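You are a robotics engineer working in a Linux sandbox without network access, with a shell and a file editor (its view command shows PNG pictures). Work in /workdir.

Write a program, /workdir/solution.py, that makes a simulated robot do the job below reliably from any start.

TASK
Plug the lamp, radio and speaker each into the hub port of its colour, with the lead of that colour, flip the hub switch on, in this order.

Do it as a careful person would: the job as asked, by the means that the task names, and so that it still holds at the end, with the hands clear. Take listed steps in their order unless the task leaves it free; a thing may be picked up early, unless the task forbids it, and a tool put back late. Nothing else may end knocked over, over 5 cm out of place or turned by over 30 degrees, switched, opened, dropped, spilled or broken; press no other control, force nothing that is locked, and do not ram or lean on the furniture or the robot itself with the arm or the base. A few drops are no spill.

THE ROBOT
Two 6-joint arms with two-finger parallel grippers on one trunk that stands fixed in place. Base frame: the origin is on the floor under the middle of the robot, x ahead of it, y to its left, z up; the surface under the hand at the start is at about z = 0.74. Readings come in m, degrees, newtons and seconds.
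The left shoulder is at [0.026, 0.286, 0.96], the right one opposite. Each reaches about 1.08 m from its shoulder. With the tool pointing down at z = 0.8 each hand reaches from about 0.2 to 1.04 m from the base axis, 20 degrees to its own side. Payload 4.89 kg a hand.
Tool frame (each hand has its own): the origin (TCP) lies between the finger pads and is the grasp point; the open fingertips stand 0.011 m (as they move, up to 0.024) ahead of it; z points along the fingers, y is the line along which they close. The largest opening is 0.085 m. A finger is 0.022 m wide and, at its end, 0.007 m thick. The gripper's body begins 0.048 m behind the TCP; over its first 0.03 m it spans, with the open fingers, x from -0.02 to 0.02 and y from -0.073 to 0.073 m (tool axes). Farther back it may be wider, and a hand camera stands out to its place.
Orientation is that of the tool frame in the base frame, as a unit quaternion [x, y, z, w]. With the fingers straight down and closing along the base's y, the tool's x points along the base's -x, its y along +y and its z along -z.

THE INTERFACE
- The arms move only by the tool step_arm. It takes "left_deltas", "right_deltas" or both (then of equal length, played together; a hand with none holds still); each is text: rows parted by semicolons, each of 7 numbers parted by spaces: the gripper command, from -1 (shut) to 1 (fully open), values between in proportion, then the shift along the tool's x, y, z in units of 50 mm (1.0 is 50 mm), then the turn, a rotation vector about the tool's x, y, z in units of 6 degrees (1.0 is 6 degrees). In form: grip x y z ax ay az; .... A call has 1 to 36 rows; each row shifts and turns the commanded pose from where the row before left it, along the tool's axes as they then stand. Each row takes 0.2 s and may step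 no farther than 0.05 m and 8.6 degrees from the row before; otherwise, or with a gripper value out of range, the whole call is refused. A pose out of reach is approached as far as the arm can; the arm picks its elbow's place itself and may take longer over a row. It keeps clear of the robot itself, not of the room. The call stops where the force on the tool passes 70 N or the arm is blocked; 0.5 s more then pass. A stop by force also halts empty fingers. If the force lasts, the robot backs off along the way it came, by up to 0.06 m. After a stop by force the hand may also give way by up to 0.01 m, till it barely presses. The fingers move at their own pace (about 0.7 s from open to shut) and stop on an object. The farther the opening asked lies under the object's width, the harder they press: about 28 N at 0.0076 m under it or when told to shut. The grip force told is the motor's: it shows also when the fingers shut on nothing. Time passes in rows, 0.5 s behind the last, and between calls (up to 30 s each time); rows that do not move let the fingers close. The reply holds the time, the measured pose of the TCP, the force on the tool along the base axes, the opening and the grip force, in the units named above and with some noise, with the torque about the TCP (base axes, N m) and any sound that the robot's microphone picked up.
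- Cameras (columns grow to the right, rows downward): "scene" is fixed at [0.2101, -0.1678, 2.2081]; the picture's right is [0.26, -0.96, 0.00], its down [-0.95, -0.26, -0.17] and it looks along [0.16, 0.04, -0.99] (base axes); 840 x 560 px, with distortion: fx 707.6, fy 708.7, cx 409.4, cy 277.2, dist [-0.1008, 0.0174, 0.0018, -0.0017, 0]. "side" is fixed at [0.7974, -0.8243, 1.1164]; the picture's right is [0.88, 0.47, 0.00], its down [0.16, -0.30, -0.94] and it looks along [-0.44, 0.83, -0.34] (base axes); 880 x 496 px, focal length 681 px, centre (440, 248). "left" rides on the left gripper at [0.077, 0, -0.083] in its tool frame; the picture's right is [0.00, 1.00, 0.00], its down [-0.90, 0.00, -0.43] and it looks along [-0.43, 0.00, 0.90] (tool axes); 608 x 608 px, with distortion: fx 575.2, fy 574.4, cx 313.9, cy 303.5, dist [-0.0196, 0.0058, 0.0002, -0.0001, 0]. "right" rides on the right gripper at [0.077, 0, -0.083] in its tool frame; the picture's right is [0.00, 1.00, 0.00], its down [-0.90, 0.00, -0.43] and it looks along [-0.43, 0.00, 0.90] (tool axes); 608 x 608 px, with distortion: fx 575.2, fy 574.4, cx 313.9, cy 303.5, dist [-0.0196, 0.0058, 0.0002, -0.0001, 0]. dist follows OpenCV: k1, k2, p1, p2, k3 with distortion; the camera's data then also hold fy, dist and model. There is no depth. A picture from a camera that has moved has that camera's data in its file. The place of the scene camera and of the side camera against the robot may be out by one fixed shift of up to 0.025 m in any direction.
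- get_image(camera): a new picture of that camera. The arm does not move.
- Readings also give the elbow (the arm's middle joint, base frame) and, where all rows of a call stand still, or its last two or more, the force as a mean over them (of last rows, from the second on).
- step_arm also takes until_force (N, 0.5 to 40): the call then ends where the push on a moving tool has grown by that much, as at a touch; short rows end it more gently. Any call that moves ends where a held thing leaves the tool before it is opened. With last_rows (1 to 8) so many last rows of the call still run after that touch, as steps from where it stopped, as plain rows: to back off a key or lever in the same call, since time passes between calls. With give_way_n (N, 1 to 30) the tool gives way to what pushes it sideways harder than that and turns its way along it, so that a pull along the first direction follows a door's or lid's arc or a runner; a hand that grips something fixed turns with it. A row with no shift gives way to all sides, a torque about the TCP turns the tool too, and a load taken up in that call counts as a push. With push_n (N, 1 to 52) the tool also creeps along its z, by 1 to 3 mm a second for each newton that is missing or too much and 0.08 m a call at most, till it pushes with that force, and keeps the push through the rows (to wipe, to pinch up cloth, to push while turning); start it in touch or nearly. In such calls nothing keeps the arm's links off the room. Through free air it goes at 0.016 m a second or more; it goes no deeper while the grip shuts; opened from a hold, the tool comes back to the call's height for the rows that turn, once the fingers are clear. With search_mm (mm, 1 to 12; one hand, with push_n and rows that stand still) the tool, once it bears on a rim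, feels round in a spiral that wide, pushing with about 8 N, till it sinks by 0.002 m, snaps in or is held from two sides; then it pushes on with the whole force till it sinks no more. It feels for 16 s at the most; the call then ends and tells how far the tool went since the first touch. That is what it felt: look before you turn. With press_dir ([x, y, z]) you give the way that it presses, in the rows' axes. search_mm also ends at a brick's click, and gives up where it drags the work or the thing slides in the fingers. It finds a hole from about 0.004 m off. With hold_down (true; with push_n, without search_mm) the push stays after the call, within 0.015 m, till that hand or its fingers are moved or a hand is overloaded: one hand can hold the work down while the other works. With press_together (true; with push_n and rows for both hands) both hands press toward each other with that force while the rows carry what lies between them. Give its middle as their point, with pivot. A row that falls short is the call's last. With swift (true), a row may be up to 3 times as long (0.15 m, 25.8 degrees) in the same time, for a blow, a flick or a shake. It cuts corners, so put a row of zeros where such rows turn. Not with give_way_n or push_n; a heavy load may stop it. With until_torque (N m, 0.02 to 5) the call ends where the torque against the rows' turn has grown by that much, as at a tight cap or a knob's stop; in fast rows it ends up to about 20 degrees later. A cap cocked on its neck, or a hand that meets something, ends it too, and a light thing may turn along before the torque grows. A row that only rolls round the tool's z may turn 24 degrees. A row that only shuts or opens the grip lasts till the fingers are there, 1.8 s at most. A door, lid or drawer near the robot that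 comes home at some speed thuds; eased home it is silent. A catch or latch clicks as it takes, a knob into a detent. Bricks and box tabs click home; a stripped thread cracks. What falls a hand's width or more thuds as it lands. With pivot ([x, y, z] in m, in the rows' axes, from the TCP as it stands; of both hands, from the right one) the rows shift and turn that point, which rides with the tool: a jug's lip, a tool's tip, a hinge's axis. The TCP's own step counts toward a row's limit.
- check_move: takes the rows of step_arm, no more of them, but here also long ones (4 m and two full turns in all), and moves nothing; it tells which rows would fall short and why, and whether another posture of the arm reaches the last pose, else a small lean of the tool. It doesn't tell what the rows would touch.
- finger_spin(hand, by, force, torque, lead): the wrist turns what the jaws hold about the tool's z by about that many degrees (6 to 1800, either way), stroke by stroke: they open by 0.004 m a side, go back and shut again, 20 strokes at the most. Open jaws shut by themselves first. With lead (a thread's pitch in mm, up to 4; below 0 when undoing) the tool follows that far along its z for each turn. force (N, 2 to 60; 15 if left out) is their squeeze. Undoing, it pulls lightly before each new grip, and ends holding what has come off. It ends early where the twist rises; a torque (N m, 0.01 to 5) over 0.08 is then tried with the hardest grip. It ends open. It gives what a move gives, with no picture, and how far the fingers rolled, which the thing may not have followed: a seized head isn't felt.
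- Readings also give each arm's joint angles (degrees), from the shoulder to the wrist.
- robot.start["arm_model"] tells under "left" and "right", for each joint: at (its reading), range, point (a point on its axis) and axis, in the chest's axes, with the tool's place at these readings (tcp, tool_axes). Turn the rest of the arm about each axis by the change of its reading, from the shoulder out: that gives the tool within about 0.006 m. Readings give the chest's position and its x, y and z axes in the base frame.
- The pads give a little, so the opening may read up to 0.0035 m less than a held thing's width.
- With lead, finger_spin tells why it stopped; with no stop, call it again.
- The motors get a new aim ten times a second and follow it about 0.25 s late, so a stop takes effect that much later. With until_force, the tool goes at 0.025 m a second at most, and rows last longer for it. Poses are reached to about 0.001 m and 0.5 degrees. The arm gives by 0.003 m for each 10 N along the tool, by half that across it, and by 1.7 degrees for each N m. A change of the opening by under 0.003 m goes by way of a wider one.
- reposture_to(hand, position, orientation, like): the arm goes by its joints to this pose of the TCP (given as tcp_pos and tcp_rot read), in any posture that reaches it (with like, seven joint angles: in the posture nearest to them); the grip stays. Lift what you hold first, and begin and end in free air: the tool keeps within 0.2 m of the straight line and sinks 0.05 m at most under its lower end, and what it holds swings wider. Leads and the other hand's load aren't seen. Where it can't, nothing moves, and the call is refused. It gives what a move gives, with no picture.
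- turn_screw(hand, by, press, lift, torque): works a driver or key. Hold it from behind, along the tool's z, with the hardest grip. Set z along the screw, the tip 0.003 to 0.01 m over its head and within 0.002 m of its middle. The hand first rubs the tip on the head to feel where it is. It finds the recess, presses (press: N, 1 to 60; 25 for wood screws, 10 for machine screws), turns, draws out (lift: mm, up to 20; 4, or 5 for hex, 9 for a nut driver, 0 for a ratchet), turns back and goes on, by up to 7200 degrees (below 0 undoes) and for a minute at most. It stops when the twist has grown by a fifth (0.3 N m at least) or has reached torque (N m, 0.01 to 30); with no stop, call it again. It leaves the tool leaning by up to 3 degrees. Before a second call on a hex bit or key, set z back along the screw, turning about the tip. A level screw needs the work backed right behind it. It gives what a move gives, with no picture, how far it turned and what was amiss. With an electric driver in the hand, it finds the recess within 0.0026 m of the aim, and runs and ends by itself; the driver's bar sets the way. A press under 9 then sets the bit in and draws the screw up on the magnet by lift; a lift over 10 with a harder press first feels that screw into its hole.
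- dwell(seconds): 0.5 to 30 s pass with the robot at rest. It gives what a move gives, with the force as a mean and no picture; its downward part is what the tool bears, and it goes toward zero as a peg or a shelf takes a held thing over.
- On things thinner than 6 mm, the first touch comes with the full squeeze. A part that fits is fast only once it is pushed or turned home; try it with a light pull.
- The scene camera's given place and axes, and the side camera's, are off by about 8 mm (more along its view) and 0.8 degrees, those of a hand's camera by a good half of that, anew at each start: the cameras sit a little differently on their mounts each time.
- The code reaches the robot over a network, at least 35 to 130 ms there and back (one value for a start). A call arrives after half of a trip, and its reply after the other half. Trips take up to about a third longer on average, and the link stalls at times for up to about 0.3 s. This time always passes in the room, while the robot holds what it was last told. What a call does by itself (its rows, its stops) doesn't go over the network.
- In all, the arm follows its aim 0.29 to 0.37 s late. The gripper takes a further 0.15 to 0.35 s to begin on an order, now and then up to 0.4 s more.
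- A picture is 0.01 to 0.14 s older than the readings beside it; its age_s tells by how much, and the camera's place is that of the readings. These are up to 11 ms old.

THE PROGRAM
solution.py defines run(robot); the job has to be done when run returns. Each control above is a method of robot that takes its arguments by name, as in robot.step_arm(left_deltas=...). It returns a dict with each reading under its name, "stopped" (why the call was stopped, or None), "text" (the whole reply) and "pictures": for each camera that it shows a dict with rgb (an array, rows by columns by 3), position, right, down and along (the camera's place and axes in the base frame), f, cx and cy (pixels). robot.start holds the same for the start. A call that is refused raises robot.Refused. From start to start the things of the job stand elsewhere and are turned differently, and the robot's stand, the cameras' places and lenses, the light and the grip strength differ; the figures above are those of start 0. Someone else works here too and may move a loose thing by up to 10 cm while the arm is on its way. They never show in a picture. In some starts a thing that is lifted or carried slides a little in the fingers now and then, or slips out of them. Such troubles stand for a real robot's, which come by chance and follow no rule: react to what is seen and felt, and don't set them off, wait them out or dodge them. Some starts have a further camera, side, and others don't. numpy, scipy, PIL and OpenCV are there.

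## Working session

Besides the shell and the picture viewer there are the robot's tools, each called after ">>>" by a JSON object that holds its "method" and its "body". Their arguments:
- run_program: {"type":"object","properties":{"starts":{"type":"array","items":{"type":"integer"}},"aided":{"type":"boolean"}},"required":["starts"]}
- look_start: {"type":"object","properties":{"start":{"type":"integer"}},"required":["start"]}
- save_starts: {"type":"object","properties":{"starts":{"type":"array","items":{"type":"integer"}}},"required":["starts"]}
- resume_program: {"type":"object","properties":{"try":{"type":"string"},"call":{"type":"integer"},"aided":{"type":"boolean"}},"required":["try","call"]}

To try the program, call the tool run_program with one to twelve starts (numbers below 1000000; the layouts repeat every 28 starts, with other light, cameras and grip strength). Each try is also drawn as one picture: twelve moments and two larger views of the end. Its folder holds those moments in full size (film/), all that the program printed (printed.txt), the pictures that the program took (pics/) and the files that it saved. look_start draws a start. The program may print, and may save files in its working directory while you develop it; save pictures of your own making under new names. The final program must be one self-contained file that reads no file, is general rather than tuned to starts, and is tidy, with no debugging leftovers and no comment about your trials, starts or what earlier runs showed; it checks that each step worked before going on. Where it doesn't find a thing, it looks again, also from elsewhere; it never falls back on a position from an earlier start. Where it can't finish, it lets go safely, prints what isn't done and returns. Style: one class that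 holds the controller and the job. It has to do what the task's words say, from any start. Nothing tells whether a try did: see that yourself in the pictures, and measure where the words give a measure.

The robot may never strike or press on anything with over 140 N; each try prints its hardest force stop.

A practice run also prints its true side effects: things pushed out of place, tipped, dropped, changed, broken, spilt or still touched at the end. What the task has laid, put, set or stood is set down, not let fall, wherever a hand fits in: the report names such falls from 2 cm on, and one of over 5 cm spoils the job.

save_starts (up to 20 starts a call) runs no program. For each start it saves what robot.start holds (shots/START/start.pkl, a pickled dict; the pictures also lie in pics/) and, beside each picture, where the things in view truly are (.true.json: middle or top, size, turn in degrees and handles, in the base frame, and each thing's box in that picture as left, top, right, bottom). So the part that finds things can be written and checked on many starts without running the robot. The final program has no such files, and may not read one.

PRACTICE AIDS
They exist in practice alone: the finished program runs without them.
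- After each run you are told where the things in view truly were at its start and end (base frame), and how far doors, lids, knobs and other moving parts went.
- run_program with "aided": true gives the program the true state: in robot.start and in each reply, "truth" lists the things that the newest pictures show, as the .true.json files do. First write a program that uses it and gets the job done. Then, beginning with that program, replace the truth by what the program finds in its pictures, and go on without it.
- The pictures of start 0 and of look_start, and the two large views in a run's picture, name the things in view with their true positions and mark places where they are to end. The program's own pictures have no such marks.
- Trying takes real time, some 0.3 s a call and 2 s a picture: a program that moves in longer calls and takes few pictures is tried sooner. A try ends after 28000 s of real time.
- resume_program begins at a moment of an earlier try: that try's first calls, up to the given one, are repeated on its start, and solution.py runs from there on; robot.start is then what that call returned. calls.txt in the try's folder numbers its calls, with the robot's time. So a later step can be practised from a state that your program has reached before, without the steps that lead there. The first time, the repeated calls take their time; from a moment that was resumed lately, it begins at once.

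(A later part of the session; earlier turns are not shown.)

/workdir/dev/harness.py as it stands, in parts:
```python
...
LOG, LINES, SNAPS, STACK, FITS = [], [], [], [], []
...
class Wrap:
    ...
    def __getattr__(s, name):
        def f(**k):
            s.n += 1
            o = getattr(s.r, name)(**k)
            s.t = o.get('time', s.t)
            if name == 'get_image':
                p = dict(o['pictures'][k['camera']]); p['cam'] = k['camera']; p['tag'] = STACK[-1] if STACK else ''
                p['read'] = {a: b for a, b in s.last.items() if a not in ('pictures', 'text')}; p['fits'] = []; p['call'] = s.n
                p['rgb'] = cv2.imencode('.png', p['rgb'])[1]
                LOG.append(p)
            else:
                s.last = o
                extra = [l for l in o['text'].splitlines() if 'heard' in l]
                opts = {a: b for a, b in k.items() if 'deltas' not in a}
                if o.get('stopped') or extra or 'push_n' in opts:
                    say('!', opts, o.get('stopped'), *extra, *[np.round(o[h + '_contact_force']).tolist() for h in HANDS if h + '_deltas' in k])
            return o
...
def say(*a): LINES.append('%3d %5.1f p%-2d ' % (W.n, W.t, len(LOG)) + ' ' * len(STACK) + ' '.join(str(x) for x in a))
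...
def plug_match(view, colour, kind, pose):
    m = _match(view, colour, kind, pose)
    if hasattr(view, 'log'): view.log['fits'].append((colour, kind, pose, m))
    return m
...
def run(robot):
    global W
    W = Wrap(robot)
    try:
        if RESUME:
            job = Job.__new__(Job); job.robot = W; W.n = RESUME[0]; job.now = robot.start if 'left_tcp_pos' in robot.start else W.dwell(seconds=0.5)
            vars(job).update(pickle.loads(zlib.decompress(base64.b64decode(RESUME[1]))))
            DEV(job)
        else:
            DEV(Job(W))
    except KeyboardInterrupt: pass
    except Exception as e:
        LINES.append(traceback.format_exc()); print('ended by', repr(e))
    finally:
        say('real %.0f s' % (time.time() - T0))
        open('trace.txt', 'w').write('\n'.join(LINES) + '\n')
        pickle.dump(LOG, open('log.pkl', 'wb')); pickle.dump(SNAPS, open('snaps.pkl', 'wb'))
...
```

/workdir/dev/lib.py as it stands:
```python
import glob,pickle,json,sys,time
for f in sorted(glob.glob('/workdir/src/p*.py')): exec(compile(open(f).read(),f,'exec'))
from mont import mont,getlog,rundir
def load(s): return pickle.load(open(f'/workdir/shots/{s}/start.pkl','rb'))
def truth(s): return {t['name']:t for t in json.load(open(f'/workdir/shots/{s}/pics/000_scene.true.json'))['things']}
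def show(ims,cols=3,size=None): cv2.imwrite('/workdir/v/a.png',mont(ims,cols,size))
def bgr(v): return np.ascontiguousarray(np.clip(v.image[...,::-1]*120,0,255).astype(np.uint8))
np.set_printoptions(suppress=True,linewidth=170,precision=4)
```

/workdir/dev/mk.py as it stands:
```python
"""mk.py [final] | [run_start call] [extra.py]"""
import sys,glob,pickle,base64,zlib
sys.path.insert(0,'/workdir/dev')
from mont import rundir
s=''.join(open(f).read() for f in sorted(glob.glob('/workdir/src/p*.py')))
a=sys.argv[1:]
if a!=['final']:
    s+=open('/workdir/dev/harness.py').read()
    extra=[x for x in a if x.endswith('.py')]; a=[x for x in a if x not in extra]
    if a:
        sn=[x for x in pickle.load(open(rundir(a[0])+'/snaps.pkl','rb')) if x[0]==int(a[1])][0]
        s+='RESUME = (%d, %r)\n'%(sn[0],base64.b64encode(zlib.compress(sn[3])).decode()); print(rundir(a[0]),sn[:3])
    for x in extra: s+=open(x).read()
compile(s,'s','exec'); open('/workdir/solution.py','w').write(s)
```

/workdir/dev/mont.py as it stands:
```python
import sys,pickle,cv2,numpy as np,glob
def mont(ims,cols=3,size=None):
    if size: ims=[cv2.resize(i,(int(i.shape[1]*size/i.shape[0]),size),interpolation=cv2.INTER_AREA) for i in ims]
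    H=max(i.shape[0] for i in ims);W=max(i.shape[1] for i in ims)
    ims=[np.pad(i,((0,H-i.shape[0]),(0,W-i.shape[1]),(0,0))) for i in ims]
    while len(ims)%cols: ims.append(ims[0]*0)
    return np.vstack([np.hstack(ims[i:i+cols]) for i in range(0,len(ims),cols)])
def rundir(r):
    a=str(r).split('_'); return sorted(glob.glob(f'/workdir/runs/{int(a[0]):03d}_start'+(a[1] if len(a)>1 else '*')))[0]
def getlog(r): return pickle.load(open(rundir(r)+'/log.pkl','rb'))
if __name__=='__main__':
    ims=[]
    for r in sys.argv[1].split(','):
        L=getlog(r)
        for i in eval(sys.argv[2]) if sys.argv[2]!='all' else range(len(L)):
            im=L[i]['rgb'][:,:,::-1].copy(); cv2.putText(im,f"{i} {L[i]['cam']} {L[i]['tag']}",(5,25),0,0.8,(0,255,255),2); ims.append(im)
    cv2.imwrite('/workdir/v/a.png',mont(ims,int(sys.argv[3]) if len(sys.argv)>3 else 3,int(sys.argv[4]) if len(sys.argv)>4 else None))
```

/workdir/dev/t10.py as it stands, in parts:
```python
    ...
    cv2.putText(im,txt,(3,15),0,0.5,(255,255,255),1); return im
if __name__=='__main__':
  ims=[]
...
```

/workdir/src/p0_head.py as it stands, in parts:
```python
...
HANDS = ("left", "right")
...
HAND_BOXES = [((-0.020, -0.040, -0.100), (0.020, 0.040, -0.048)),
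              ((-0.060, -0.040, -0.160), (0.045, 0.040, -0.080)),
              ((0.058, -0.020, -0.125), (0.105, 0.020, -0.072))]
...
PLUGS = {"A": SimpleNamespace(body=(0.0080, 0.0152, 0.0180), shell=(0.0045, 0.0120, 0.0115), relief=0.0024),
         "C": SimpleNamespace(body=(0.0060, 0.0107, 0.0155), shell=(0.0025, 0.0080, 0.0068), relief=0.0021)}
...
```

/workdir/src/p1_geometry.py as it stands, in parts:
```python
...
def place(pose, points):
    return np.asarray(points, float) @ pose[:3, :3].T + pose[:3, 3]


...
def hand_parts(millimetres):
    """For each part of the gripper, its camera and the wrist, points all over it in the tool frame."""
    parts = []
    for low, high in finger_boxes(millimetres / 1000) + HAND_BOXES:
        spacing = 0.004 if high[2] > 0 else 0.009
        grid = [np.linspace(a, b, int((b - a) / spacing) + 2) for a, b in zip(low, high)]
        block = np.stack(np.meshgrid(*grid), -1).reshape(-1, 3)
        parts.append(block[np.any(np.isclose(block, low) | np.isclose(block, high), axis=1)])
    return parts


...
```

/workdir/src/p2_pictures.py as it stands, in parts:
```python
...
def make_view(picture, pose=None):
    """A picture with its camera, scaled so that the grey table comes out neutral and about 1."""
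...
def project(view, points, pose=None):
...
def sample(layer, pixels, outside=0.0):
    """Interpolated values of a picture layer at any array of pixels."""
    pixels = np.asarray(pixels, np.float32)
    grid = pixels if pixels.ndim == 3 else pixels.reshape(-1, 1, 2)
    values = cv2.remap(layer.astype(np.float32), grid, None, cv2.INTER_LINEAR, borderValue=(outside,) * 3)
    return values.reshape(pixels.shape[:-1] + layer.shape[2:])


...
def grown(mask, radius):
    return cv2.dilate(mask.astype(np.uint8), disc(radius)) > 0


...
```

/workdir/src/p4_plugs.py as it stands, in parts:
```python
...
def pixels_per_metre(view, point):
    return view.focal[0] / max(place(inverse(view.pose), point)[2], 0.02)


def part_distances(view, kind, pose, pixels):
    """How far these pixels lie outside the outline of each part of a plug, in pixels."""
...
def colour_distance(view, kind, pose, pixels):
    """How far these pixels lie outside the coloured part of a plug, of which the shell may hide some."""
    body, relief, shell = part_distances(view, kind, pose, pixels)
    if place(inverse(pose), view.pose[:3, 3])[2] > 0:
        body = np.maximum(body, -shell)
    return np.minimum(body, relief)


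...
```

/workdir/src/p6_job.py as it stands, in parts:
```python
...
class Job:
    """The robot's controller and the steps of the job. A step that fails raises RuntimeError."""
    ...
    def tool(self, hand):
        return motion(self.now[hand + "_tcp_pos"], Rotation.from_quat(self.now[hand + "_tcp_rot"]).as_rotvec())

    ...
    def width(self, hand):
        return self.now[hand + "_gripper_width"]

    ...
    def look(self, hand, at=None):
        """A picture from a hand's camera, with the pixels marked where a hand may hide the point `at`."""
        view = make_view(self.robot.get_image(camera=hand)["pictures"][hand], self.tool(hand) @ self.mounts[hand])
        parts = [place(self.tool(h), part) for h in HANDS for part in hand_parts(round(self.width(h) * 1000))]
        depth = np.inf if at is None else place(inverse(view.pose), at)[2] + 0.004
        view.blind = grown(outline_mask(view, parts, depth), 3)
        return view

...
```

>>> {"method": "run_program", "body": {"starts": [0]}}

```text
start 0: the program ran to its end; ended at 40 s after 22 calls; force stops 0; side effects: none; picture: runs/010_start0/film.png
truly, at the start (base frame, m): short red lead middle [0.514, -0.132, 0.742]; red lead usb-a plug middle [0.509, 0.063, 0.744], turned -179.0 degrees; red lead usb-c plug middle [0.518, -0.324, 0.743], turned 1.0 degrees; short yellow lead middle [0.61, -0.125, 0.742]; yellow lead usb-a plug middle [0.58, 0.069, 0.744], turned -171.0 degrees; yellow lead usb-c plug middle [0.64, -0.314, 0.743], turned 9.0 degrees; short blue lead middle [0.448, 0.008, 0.742]; blue lead usb-a plug middle [0.48, 0.201, 0.744], turned 171.0 degrees; blue lead usb-c plug middle [0.417, -0.181, 0.743], turned -9.0 degrees; hub switch middle [0.645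, -0.06, 0.772], turned to -12.0 degrees (shut -12.0, open 12.0); green cell middle [0.513, -0.41, 0.761], turned -90.0 degrees; green cell middle [0.558, -0.41, 0.761], turned 90.0 degrees; green cell middle [0.603, -0.41, 0.761], turned 90.0 degrees; red lamp middle [0.636, 0.179, 0.77], turned -100.0 degrees; cell rest middle [0.58, -0.41, 0.75], turned -90.0 degrees; green cell middle [0.648, -0.41, 0.761], turned -90.0 degrees
truly, at the end (base frame, m): short red lead middle [0.514, -0.132, 0.742]; red lead usb-a plug middle [0.509, 0.063, 0.744], turned -179.0 degrees; red lead usb-c plug middle [0.518, -0.324, 0.743], turned 1.0 degrees; short yellow lead middle [0.61, -0.125, 0.742]; yellow lead usb-a plug middle [0.58, 0.069, 0.744], turned -171.0 degrees; yellow lead usb-c plug middle [0.64, -0.314, 0.743], turned 9.0 degrees; short blue lead middle [0.448, 0.008, 0.742]; blue lead usb-a plug middle [0.48, 0.201, 0.744], turned 171.0 degrees; blue lead usb-c plug middle [0.417, -0.181, 0.743], turned -9.0 degrees; hub switch middle [0.645, -0.06, 0.772], turned to -12.0 degrees (shut -12.0, open 12.0); red lamp middle [0.636, 0.179, 0.77], turned -100.0 degrees; yellow radio middle [0.751, -0.051, 0.766], turned -59.0 degrees; green cell middle [0.513, -0.41, 0.761], turned -90.0 degrees; green cell middle [0.558, -0.41, 0.761], turned 90.0 degrees; blue speaker middle [0.729, -0.184, 0.769], turned -81.0 degrees; green cell middle [0.603, -0.41, 0.761], turned 90.0 degrees
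truly, parts that move: hub switch turns from -12 (shut) to 12 (open) degrees: -12 at the start, -12 to -12 on the way, -12 at the end
ended by RuntimeError('the plug is not where it was')
```

```bash
cd /workdir && cat > dev/see.py <<'E'
"""see.py run_start [idx expr] [cols] [size] [z] : logged pictures with fits; z = zoom on the last fit"""
from lib import *
def getL(r):
    L=getlog(r)
    for p in L:
        if p['rgb'].ndim<3: p['rgb']=cv2.imdecode(p['rgb'],1)
    return L
def view_of(p):
    v=make_view(p,p.get('pose'))
    if 'blind' in p: v.blind=np.unpackbits(p['blind'])[:v.value.size].reshape(v.value.shape)>0
    return v
def zoom(v,kind,pose,half=0.03,n=400):
    sc=pixels_per_metre(v,pose[:3,3]); c=project(v,place(pose,(0,0,-0.005)))
    g=np.stack(np.meshgrid(np.linspace(-half,half,n),np.linspace(-half,half,n)),-1)*sc+c
    im=np.ascontiguousarray(np.clip(cv2.remap(v.image,g.astype(np.float32),None,cv2.INTER_CUBIC)[...,::-1]*150,0,255).astype(np.uint8))
    d=colour_distance(v,kind,pose,g.reshape(-1,2)).reshape(n,n); sh=part_distances(v,kind,pose,g.reshape(-1,2))[2].reshape(n,n)
    px=2*half*sc/n
    im[np.abs(sh)<0.5*px]=(255,255,0); im[np.abs(d)<0.5*px]=(0,255,0)
    bl=sample(v.blind,g)>0.5; im[bl^grown(bl,1)]=(255,0,255)
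    return im
if __name__=='__main__':
    a=sys.argv[1:]; z='z' in a; a=[x for x in a if x!='z']; ims=[]
    for spec in a[0].split('+'):
      r,idx=(spec.split(':',1)+['all'])[:2]
      L=getL(r)
      for i in (range(len(L)) if idx=='all' else eval('np.r_[%s]'%idx)):
        p=L[i]; v=view_of(p); t=f"{r} {i%len(L)} {p['cam'][0]} {p['tag']}"
        if z and p['fits']:
            c,k,pose,m=p['fits'][-1]; im=zoom(v,k,pose); t+=' %.2f'%m
        else:
            im=np.clip(v.image[...,::-1]*140,0,255).astype(np.uint8).copy(); im[v.blind^grown(v.blind,1)]=(255,0,255)
            if z: im=cv2.resize(im,(400,400),interpolation=cv2.INTER_AREA)
        cv2.putText(im,t,(3,20),0,0.5 if z else 0.75,(255,255,255),1 if z else 2); ims.append(im)
    show(ims,int(a[1]) if len(a)>1 else 4,int(a[2]) if len(a)>2 else 400)
E
cat runs/010_start0/trace.txt; python3 dev/see.py 10_0:-2,-1 2 500
```

```text
  0   0.0 p0  calibrate
  0   0.0 p0   find_hub
  0   0.0 p0   = find_hub <640.8 37.4 770.0 z0/90.0 x-0>
 17  28.4 p8   calib <644.9 20.0 769.9 z0/90.0 x-0> 0.31 8
 17  28.4 p8  connect red A
 17  28.4 p8   find_plug red A
 20  35.4 p9    = plug_in_view <509.7 70.6 743.8 z90/-0.6 x24>
 20  35.4 p9   = find_plug <509.7 70.6 743.8 z90/-0.6 x24>
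 20  35.4 p9   pick left red A <509.7 70.6 743.8 z90/-0.6 x24>
 22  39.4 p10   = plug_in_view None
 22  39.4 p10  X pick the plug is not where it was
Traceback (most recent call last):
  File "solution.py", line 1152, in run
    DEV(Job(W))
    ~~~^^^^^^^^
  File "solution.py", line 1160, in DEV
    def DEV(job): job.run()
                  ~~~~~~~^^
  File "solution.py", line 1061, in run
    self.connect(colour, kind)
    ~~~~~~~~~~~~^^^^^^^^^^^^^^
  File "solution.py", line 1110, in f
    try: o = fn(self, *a, **k)
             ~~^^^^^^^^^^^^^^^
  File "solution.py", line 1052, in connect
    self.pick(pickers[0], colour, kind, plug)
    ~~~~~~~~~^^^^^^^^^^^^^^^^^^^^^^^^^^^^^^^^
  File "solution.py", line 1110, in f
    try: o = fn(self, *a, **k)
             ~~^^^^^^^^^^^^^^^
  File "solution.py", line 927, in pick
    raise RuntimeError("the plug is not where it was")
RuntimeError: the plug is not where it was

 22  39.4 p10 real 60 s
```

View /workdir/v/a.png

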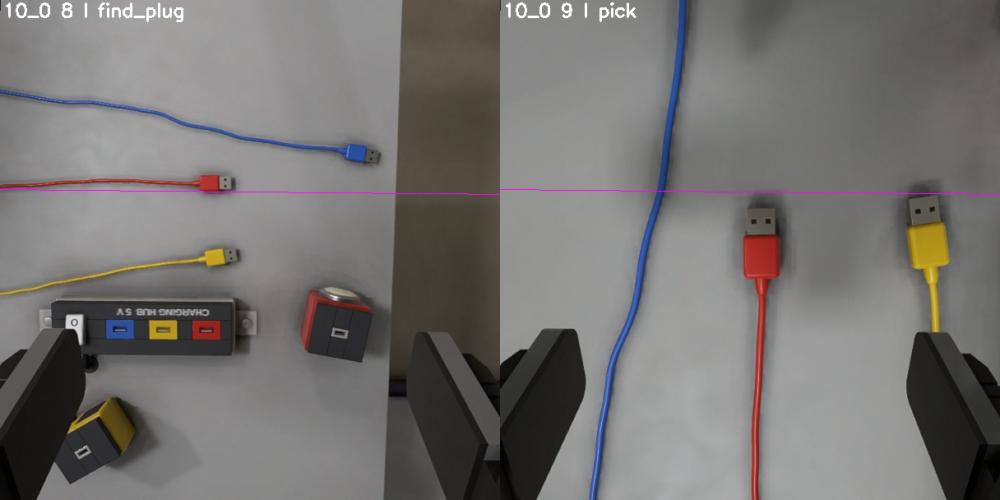

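```bash
cd /workdir && python3 - <<'E'
p='/workdir/src/p6_job.py'; s=open(p).read()
s=s.replace('''        parts = [place(self.tool(h), part) for h in HANDS for part in hand_parts(round(self.width(h) * 1000))]
''','''        parts = []
        for owner in HANDS:
            shapes = hand_parts(round(self.width(owner) * 1000))
            parts += [place(self.tool(owner), shape) for shape in (shapes[:-len(HAND_BOXES)] if owner == hand else shapes)]
''')
open(p,'w').write(s)
p='/workdir/dev/harness.py'; s=open(p).read()
s=s.replace("LINES.append(traceback.format_exc()); print","LINES.append('' if isinstance(e, RuntimeError) else traceback.format_exc(limit=-3)); print")
open(p,'w').write(s)
E
python3 dev/mk.py 10_0 17
```

```text
/workdir/runs/010_start0 (17, 'connect', '[red A]')
```

>>> {"method": "resume_program", "body": {"try": "010_start0", "call": 17}}

```text
start 0: the program ran to its end; ended at 97 s after 39 calls; force stops 0; side effects: ch red a is still touched; ch red is still touched; picture: runs/011_start0/film.png
truly, at the start (base frame, m): short red lead middle [0.514, -0.132, 0.742]; red lead usb-a plug middle [0.509, 0.063, 0.744], turned -179.0 degrees; red lead usb-c plug middle [0.518, -0.324, 0.743], turned 1.0 degrees; short yellow lead middle [0.61, -0.125, 0.742]; yellow lead usb-a plug middle [0.58, 0.069, 0.744], turned -171.0 degrees; yellow lead usb-c plug middle [0.64, -0.314, 0.743], turned 9.0 degrees; short blue lead middle [0.448, 0.008, 0.742]; blue lead usb-a plug middle [0.48, 0.201, 0.744], turned 171.0 degrees; blue lead usb-c plug middle [0.417, -0.181, 0.743], turned -9.0 degrees; hub switch middle [0.645, -0.06, 0.772], turned to -12.0 degrees (shut -12.0, open 12.0); green cell middle [0.513, -0.41, 0.761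], turned -90.0 degrees; green cell middle [0.558, -0.41, 0.761], turned 90.0 degrees; green cell middle [0.603, -0.41, 0.761], turned 90.0 degrees; red lamp middle [0.636, 0.179, 0.77], turned -100.0 degrees; cell rest middle [0.58, -0.41, 0.75], turned -90.0 degrees; green cell middle [0.648, -0.41, 0.761], turned -90.0 degrees
truly, at the end (base frame, m): short red lead middle [0.615, -0.068, 0.783]; red lead usb-a plug middle [0.642, 0.059, 0.806], turned -89.0 degrees; red lead usb-c plug middle [0.545, -0.233, 0.743], turned -20.0 degrees; short yellow lead middle [0.61, -0.125, 0.742]; yellow lead usb-a plug middle [0.58, 0.069, 0.744], turned -171.0 degrees; yellow lead usb-c plug middle [0.64, -0.314, 0.743], turned 9.0 degrees; short blue lead middle [0.448, 0.008, 0.742]; blue lead usb-a plug middle [0.48, 0.201, 0.744], turned 171.0 degrees; blue lead usb-c plug middle [0.417, -0.181, 0.743], turned -9.0 degrees; hub switch middle [0.645, -0.06, 0.772], turned to -12.0 degrees (shut -12.0, open 12.0); red lamp middle [0.636, 0.179, 0.77], turned -100.0 degrees; yellow radio middle [0.751, -0.051, 0.766], turned -59.0 degrees; blue speaker middle [0.729, -0.184, 0.769], turned -81.0 degrees
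truly, parts that move: hub switch turns from -12 (shut) to 12 (open) degrees: -12 at the start, -12 to -12 on the way, -12 at the end
ended by RuntimeError('the plug did not go in')
```

```bash
cd /workdir && cat runs/011_start0/trace.txt; python3 dev/see.py 11_0:1:8 4 400 z
```

```text
 17   0.0 p0  connect red A
 17   0.0 p0   find_plug red A
 20  34.2 p1    = plug_in_view <508.8 70.2 743.9 z91/-0.1 x5>
 20  34.2 p1   = find_plug <508.8 70.2 743.9 z91/-0.1 x5>
 20  34.2 p1   pick left red A <508.8 70.2 743.9 z91/-0.1 x5>
 22  39.6 p2    = plug_in_view <508.8 69.9 744.0 z91/0.9 x-147>
 22  39.6 p2    = has_room True
 31  50.4 p3    shut left 12.1 27.5 <508.2 81.7 764.9 z109/-89.7 x91>
 31  50.4 p3   hand_over left [0.645, 0.06, 0.77]
 36  57.4 p5    = measure_held 0.0034 <-13.6 -0.2 25.9 z-1/-16.9 x-178>
 42  64.7 p5    shut right 15.4 28.1 <524.3 7.0 858.5 z91/-28.1 x91>
 46  67.2 p7    = measure_held 0.0012 <1.3 -0.5 27.2 z12/88.6 x-0>
 48  72.5 p7   insert right
 50  76.0 p8    = measure_held 0.0051 <4.1 -0.5 27.4 z1/77.5 x0>
 55  95.8 p8    ! {'push_n': 20, 'search_mm': 3} stopped in row 3 (right hand): it sank and bears again, or is held from two sides; the commanded pose is now the measured one [-1.0, 0.0, 3.0]
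 56  97.1 p8   X insert the plug did not go in

 56  97.1 p8  real 211 s
```

View /workdir/v/a.png

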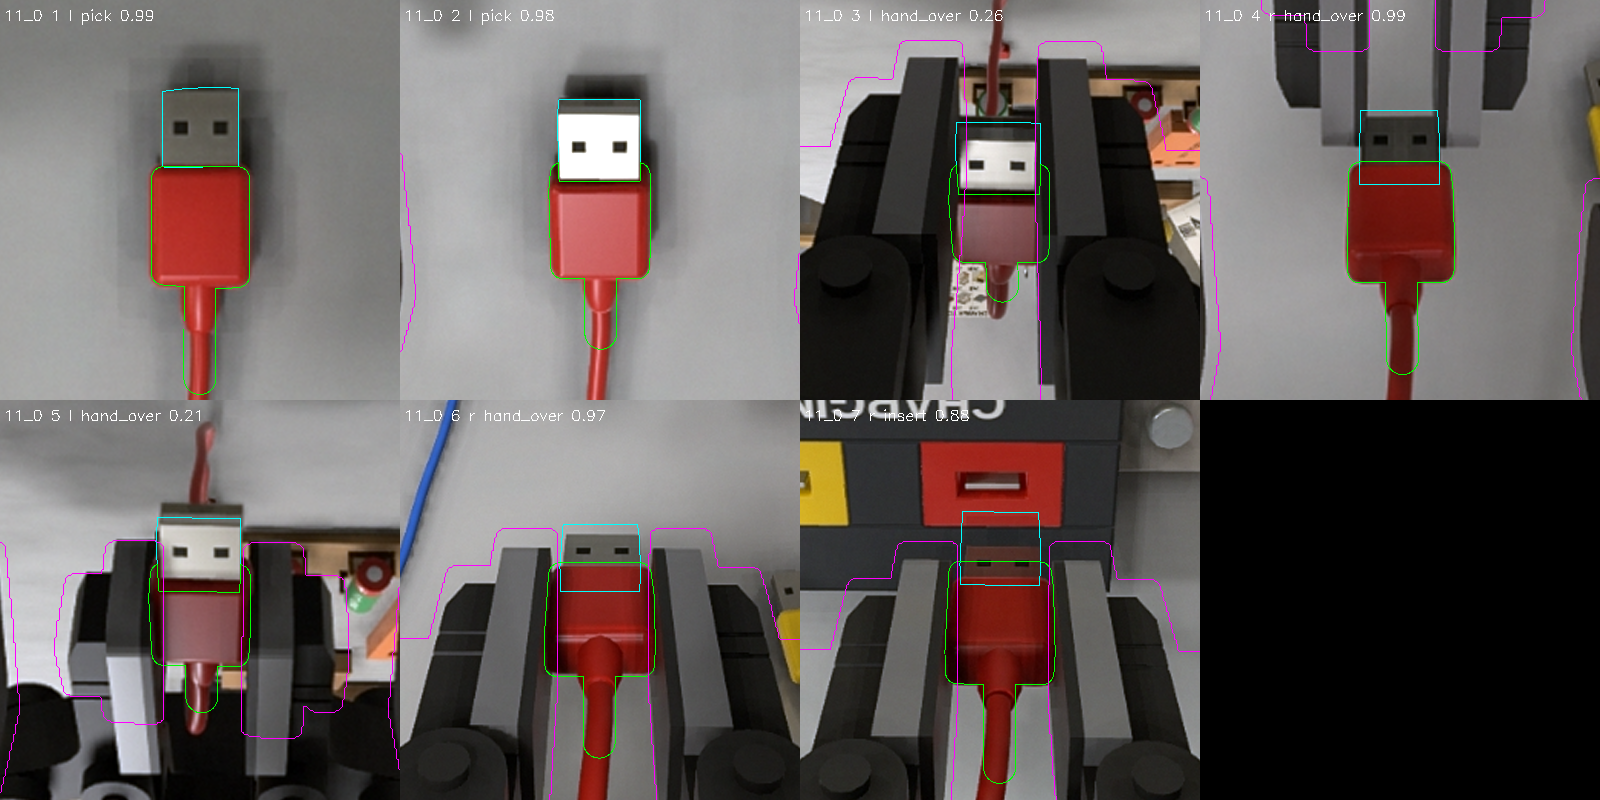

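```bash
cd /workdir && python3 - <<'E'
p='/workdir/dev/harness.py'; s=open(p).read()
s=s.replace("                LOG.append(p)\n","                p['truth'] = {t['name']: t for t in o.get('truth', [])}\n                LOG.append(p)\n")
open(p,'w').write(s)
E
cat > dev/x1.py <<'E'
def blind_measure(self, hand, views):
    h = self.held[hand]; pose = self.tool(hand) @ h.pose
    for v in views:
        v.log['prior'] = (h.colour, h.kind, pose, hand)
        plug_match(v, h.colour, h.kind, pose)
    t = views[-1].log['truth'].get(f'{h.colour} lead usb-{h.kind.lower()} plug')
    if t:
        c = place(pose, (0, 0, PLUGS[h.kind].shell[2] - t['size'][2] / 2))
        say('truth in plug frame', np.round(pose[:3, :3].T @ (t['centre'] - c) * 1e3, 1), 'tilt', t['tilt'], 'prior %.1f' % (90 + np.degrees(np.arcsin(pose[2, 2]))), t['yaw'])
    return 0
Job.measure_held = blind_measure
E
python3 dev/mk.py dev/x1.py
```

```text
(no output)
```

>>> {"method": "run_program", "body": {"starts": [0,14], "aided": true}}

```text
start 0: the program ran to its end; ended at 156 s after 102 calls; force stops 0; side effects: none; picture: runs/012_start0/film.png
truly, at the start (base frame, m): short red lead middle [0.514, -0.132, 0.742]; red lead usb-a plug middle [0.509, 0.063, 0.744], turned -179.0 degrees; red lead usb-c plug middle [0.518, -0.324, 0.743], turned 1.0 degrees; short yellow lead middle [0.61, -0.125, 0.742]; yellow lead usb-a plug middle [0.58, 0.069, 0.744], turned -171.0 degrees; yellow lead usb-c plug middle [0.64, -0.314, 0.743], turned 9.0 degrees; short blue lead middle [0.448, 0.008, 0.742]; blue lead usb-a plug middle [0.48, 0.201, 0.744], turned 171.0 degrees; blue lead usb-c plug middle [0.417, -0.181, 0.743], turned -9.0 degrees; hub switch middle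 [0.645, -0.06, 0.772], turned to -12.0 degrees (shut -12.0, open 12.0); green cell middle [0.513, -0.41, 0.761], turned -90.0 degrees; green cell middle [0.558, -0.41, 0.761], turned 90.0 degrees; green cell middle [0.603, -0.41, 0.761], turned 90.0 degrees; red lamp middle [0.636, 0.179, 0.77], turned -100.0 degrees; cell rest middle [0.58, -0.41, 0.75], turned -90.0 degrees; green cell middle [0.648, -0.41, 0.761], turned -90.0 degrees
truly, at the end (base frame, m): short red lead middle [0.62, 0.103, 0.795]; red lead usb-a plug middle [0.645, 0.06, 0.777], turned -90.0 degrees; red lead usb-c plug middle [0.638, 0.178, 0.807], turned -99.0 degrees; short yellow lead middle [0.61, -0.125, 0.742]; yellow lead usb-a plug middle [0.58, 0.069, 0.744], turned -171.0 degrees; yellow lead usb-c plug middle [0.64, -0.314, 0.743], turned 9.0 degrees; short blue lead middle [0.448, 0.008, 0.742]; blue lead usb-a plug middle [0.48, 0.201, 0.744], turned 171.0 degrees; blue lead usb-c plug middle [0.417, -0.181, 0.743], turned -9.0 degrees; hub switch middle [0.645, -0.06, 0.772], turned to -12.0 degrees (shut -12.0, open 12.0); red lamp middle [0.635, 0.179, 0.77], turned -100.0 degrees; yellow radio middle [0.751, -0.051, 0.766], turned -59.0 degrees; blue speaker middle [0.729, -0.184, 0.769], turned -81.0 degrees; green cell middle [0.513, -0.41, 0.761], turned -90.0 degrees; green cell middle [0.558, -0.41, 0.761], turned 90.0 degrees; green cell middle [0.603, -0.41, 0.761], turned 90.0 degrees
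truly, parts that move: hub switch turns from -12 (shut) to 12 (open) degrees: -12 at the start, -12 to -12 on the way, -12 at the end
ended by RuntimeError('no room for the fingers')

start 14: the program ran to its end; ended at 357 s after 252 calls; force stops 0; side effects: ch blue is still touched; picture: runs/012_start14/film.png
truly, at the start (base frame, m): short red lead middle [0.568, -0.004, 0.742]; red lead usb-a plug middle [0.529, 0.188, 0.744], turned -169.0 degrees; red lead usb-c plug middle [0.603, -0.193, 0.743], turned 11.0 degrees; short yellow lead middle [0.543, -0.109, 0.742]; yellow lead usb-a plug middle [0.502, 0.079, 0.744], turned -151.0 degrees; yellow lead usb-c plug middle [0.553, -0.3, 0.743], turned 2.0 degrees; short blue lead middle [0.443, -0.074, 0.742]; blue lead usb-a plug middle [0.405, 0.118, 0.744], turned -169.0 degrees; blue lead usb-c plug middle [0.481, -0.262, 0.743], turned 11.0 degrees; hub switch middle [0.645, -0.06, 0.772], turned to -12.0 degrees (shut -12.0, open 12.0); red lamp middle [0.721, 0.078, 0.77], turned -59.0 degrees; green cell middle [0.603, -0.41, 0.761], turned 90.0 degrees; green cell middle [0.558, -0.41, 0.761], turned 90.0 degrees; green cell middle [0.648, -0.41, 0.761], turned -90.0 degrees; green cell middle [0.513, -0.41, 0.761], turned -90.0 degrees; cell rest middle [0.58, -0.41, 0.75], turned -90.0 degrees
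truly, at the end (base frame, m): short red lead middle [0.674, 0.099, 0.792]; red lead usb-a plug middle [0.645, 0.06, 0.777], turned -91.0 degrees; red lead usb-c plug middle [0.724, 0.08, 0.808], turned -57.0 degrees; short yellow lead middle [0.702, -0.065, 0.786]; yellow lead usb-a plug middle [0.645, 0.02, 0.777], turned -90.0 degrees; yellow lead usb-c plug middle [0.743, -0.116, 0.799], turned -124.0 degrees; short blue lead middle [0.695, -0.144, 0.799]; blue lead usb-a plug middle [0.645, -0.02, 0.777], turned -90.0 degrees; blue lead usb-c plug middle [0.74, -0.232, 0.806], turned 116.0 degrees; hub switch middle [0.645, -0.06, 0.772], turned to -12.0 degrees (shut -12.0, open 12.0); blue speaker middle [0.741, -0.232, 0.769], turned -64.0 degrees; yellow radio middle [0.741, -0.114, 0.766], turned -124.0 degrees; green cell middle [0.648, -0.41, 0.761], turned -90.0 degrees; green cell middle [0.603, -0.41, 0.761], turned 90.0 degrees; cell rest middle [0.58, -0.41, 0.75], turned -90.0 degrees; green cell middle [0.558, -0.41, 0.761], turned 90.0 degrees
truly, parts that move: hub switch turns from -12 (shut) to 12 (open) degrees: -12 at the start, -12 to -12 on the way, -12 at the end
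```

```bash
cd /workdir && grep -E "connect|truth|shut|!|real|X" runs/012_start14/trace.txt | sed -E 's/; the commanded pose is now the measured one//; s/stopped in row//; s/truth in plug frame//; s/<.*>//' | cut -c1-150; grep -E "connect|truth|shut|!|real|X" runs/012_start0/trace.txt | sed -E 's/; the commanded pose is now the measured one//; s/stopped in row//; s/truth in plug frame//; s/<.*>//'| cut -c1-150
```

```text
 17  28.2 p8  connect red A
 31  49.0 p11   shut left 12.1 29.4 
 36  55.9 p13    [ 0.4  0.1 -0.1] tilt 45 prior 45.8 180.0
 42  63.1 p13   shut right 15.6 29.2 
 46  65.4 p15    [-0.  -0.2 -0.6] tilt 45 prior 45.8 180.0
 50  73.9 p16    [0.4 0.  0.4] tilt 1 prior 0.1 -91.0
 55  81.5 p16   ! {'push_n': 20, 'search_mm': 3}  3 (right hand): it sank and bears again, or is held from two sides heard: snap [1.0, 1.0, 1.0]
 58  84.2 p17 connect red C
 71 102.0 p20   shut right 8.8 29.4 
 76 109.7 p22    [ 1.5 -0.1  0. ] tilt 45 prior 40.8 5.0
 82 116.4 p22   shut left 11.5 28.4 
 86 118.9 p24    [2.2 0.5 0.2] tilt 45 prior 40.7 3.0
 90 126.9 p25    [ 1.6 -0.7 -0. ] tilt 5 prior 0.3 -54.0
 95 137.7 p25   ! {'push_n': 20, 'search_mm': 3}  3 (left hand): it sank and bears again, or is held from two sides heard: snap [-1.0, -0.0, 2.0]
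 98 140.4 p26 connect yellow A
111 156.2 p29   shut left 11.8 28.7 
116 163.3 p31    [-0.6  0.6 -0.3] tilt 44 prior 45.2 -179.0
122 169.7 p31   shut right 15.7 28.1 
126 172.2 p33    [ 0.3 -0.7 -0.8] tilt 44 prior 45.1 -180.0
130 181.3 p34    [-0.4  0.3 -0.6] tilt 1 prior 0.4 -90.0
135 187.8 p34   ! {'push_n': 20, 'search_mm': 3}  3 (right hand): it sank and bears again, or is held from two sides heard: snap [0.0, -2.0, 1.0]
138 190.5 p35 connect yellow C
151 207.9 p38   shut right 8.6 28.6 
156 215.0 p40    [ 0.6 -0.6  0.9] tilt 45 prior 42.7 -1.0
162 221.7 p40   shut left 11.2 28.4 
166 224.1 p42    [0.9 0.  0.9] tilt 45 prior 42.8 0.0
170 233.6 p43    [-0.1  0.2  0.4] tilt 3 prior 0.3 -123.0
173 243.5 p43   ! {'push_n': 20, 'search_mm': 3}  3 (left hand): it sank and bears again, or is held from two sides heard: snap [0.0, 0.0, 2.0]
176 246.2 p44 connect blue A
189 262.7 p47   shut left 11.8 29.1 
194 269.6 p49    [-0.3 -0.1  0.5] tilt 46 prior 45.9 180.0
200 276.3 p49   shut right 15.5 28.9 
204 278.8 p51    [ 0.8 -0.5  1.3] tilt 46 prior 45.9 180.0
208 287.8 p52    [ 0.6 -0.2  0.2] tilt 0 prior 0.1 -90.0
213 295.0 p52   ! {'push_n': 20, 'search_mm': 3}  3 (right hand): it sank and bears again, or is held from two sides heard: snap [-1.0, -1.0, 1.0]
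216 297.7 p53 connect blue C
230 320.6 p57   shut left 8.5 29.0 
235 330.3 p59    [1.2 0.2 0.6] tilt 45 prior 44.9 -179.0
238 334.3 p59   shut right 10.6 28.1 
242 336.8 p61    [ 0.7  0.2 -0. ] tilt 45 prior 44.9 -179.0
246 345.1 p62    [ 0.8 -0.4  0.4] tilt 2 prior 0.1 115.0
249 354.1 p62   ! {'push_n': 20, 'search_mm': 3}  3 (right hand): it sank and bears again, or is held from two sides heard: snap [-1.0, -0.0, 4.0]
252 356.8 p63 real 869 s
 17  28.7 p8  connect red A
 31  52.0 p11   shut left 12.1 27.8 
 36  59.1 p13    [ 1.4  0.3 -0. ] tilt 45 prior 45.4 -180.0
 42  66.8 p13   shut right 15.5 27.7 
 46  69.3 p15    [ 1.4 -0.5  0.1] tilt 45 prior 45.4 -180.0
 50  77.8 p16    [ 1.3 -0.2  0.7] tilt 2 prior 0.2 -90.0
 55  92.3 p16   ! {'push_n': 20, 'search_mm': 3}  3 (right hand): it sank and bears again, or is held from two sides heard: snap [-1.0, -0.0, 2.0]
 58  95.1 p17 connect red C
 71 114.1 p20   shut right 8.4 27.7 
 76 122.2 p22    [ 0.4 -0.3  0.4] tilt 44 prior 43.2 0.0
 82 129.0 p22   shut left 11.3 27.7 
 86 131.4 p24    [ 0.6 -0.6  0.5] tilt 44 prior 43.1 0.0
 90 139.7 p25    [ 0.3 -0.4  0.3] tilt 1 prior 0.2 -99.0
 95 147.1 p25   ! {'push_n': 20, 'search_mm': 3}  3 (left hand): it sank and bears again, or is held from two sides heard: snap [-0.0, 0.0, 2.0]
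 98 149.8 p26 connect yellow A
102 156.4 p28  X pick no room for the fingers
102 156.4 p28 real 366 s
```

View /workdir/runs/012_start14/film.png

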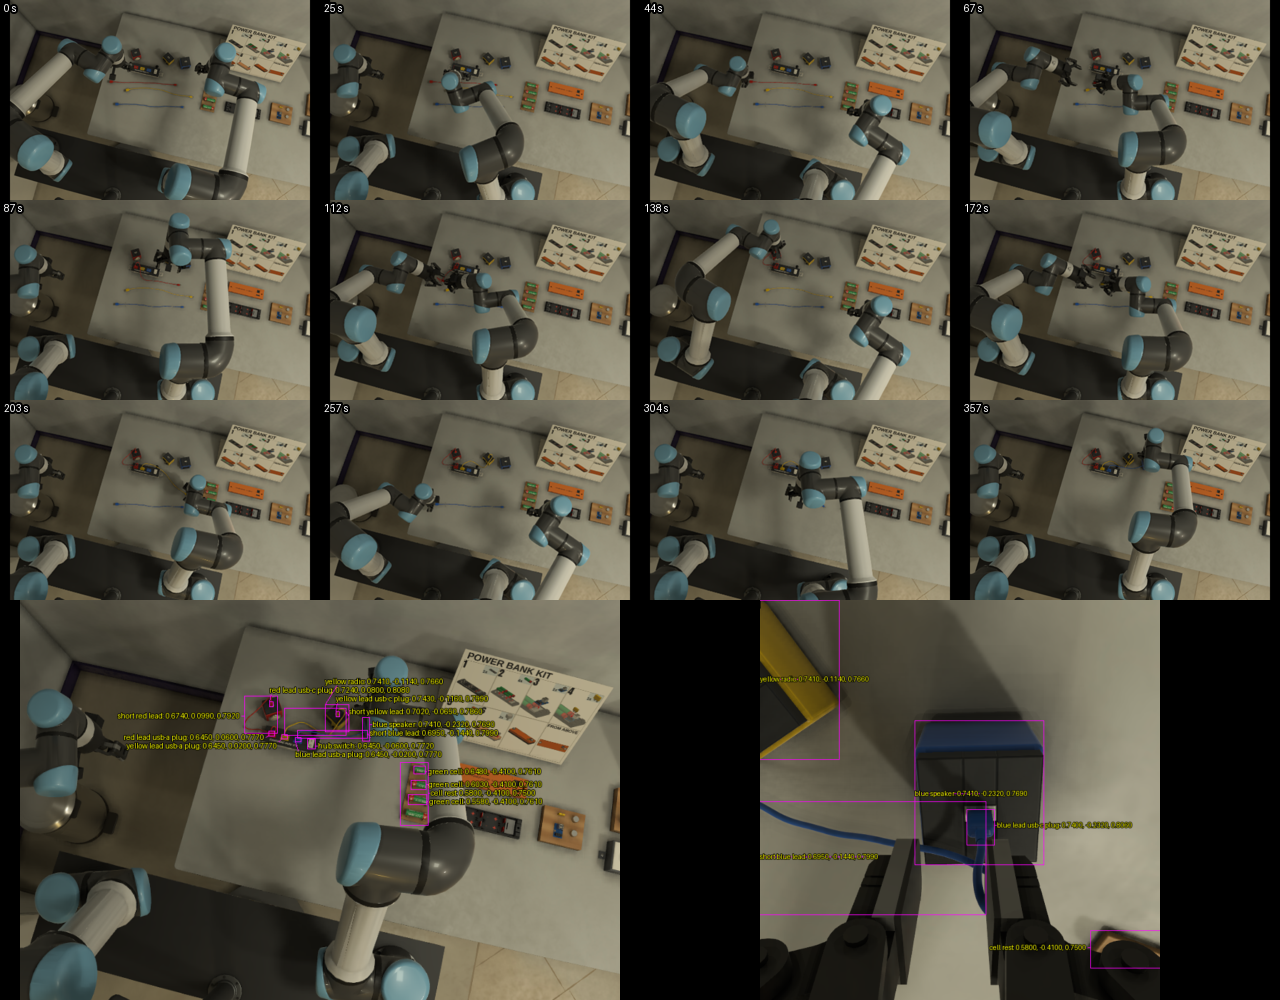

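```bash
cd /workdir && python3 dev/see.py 12_14:11:17,20:26,29:35,38:44,47:53,57:63 6 270 z && echo ok
```

```text
ok
```

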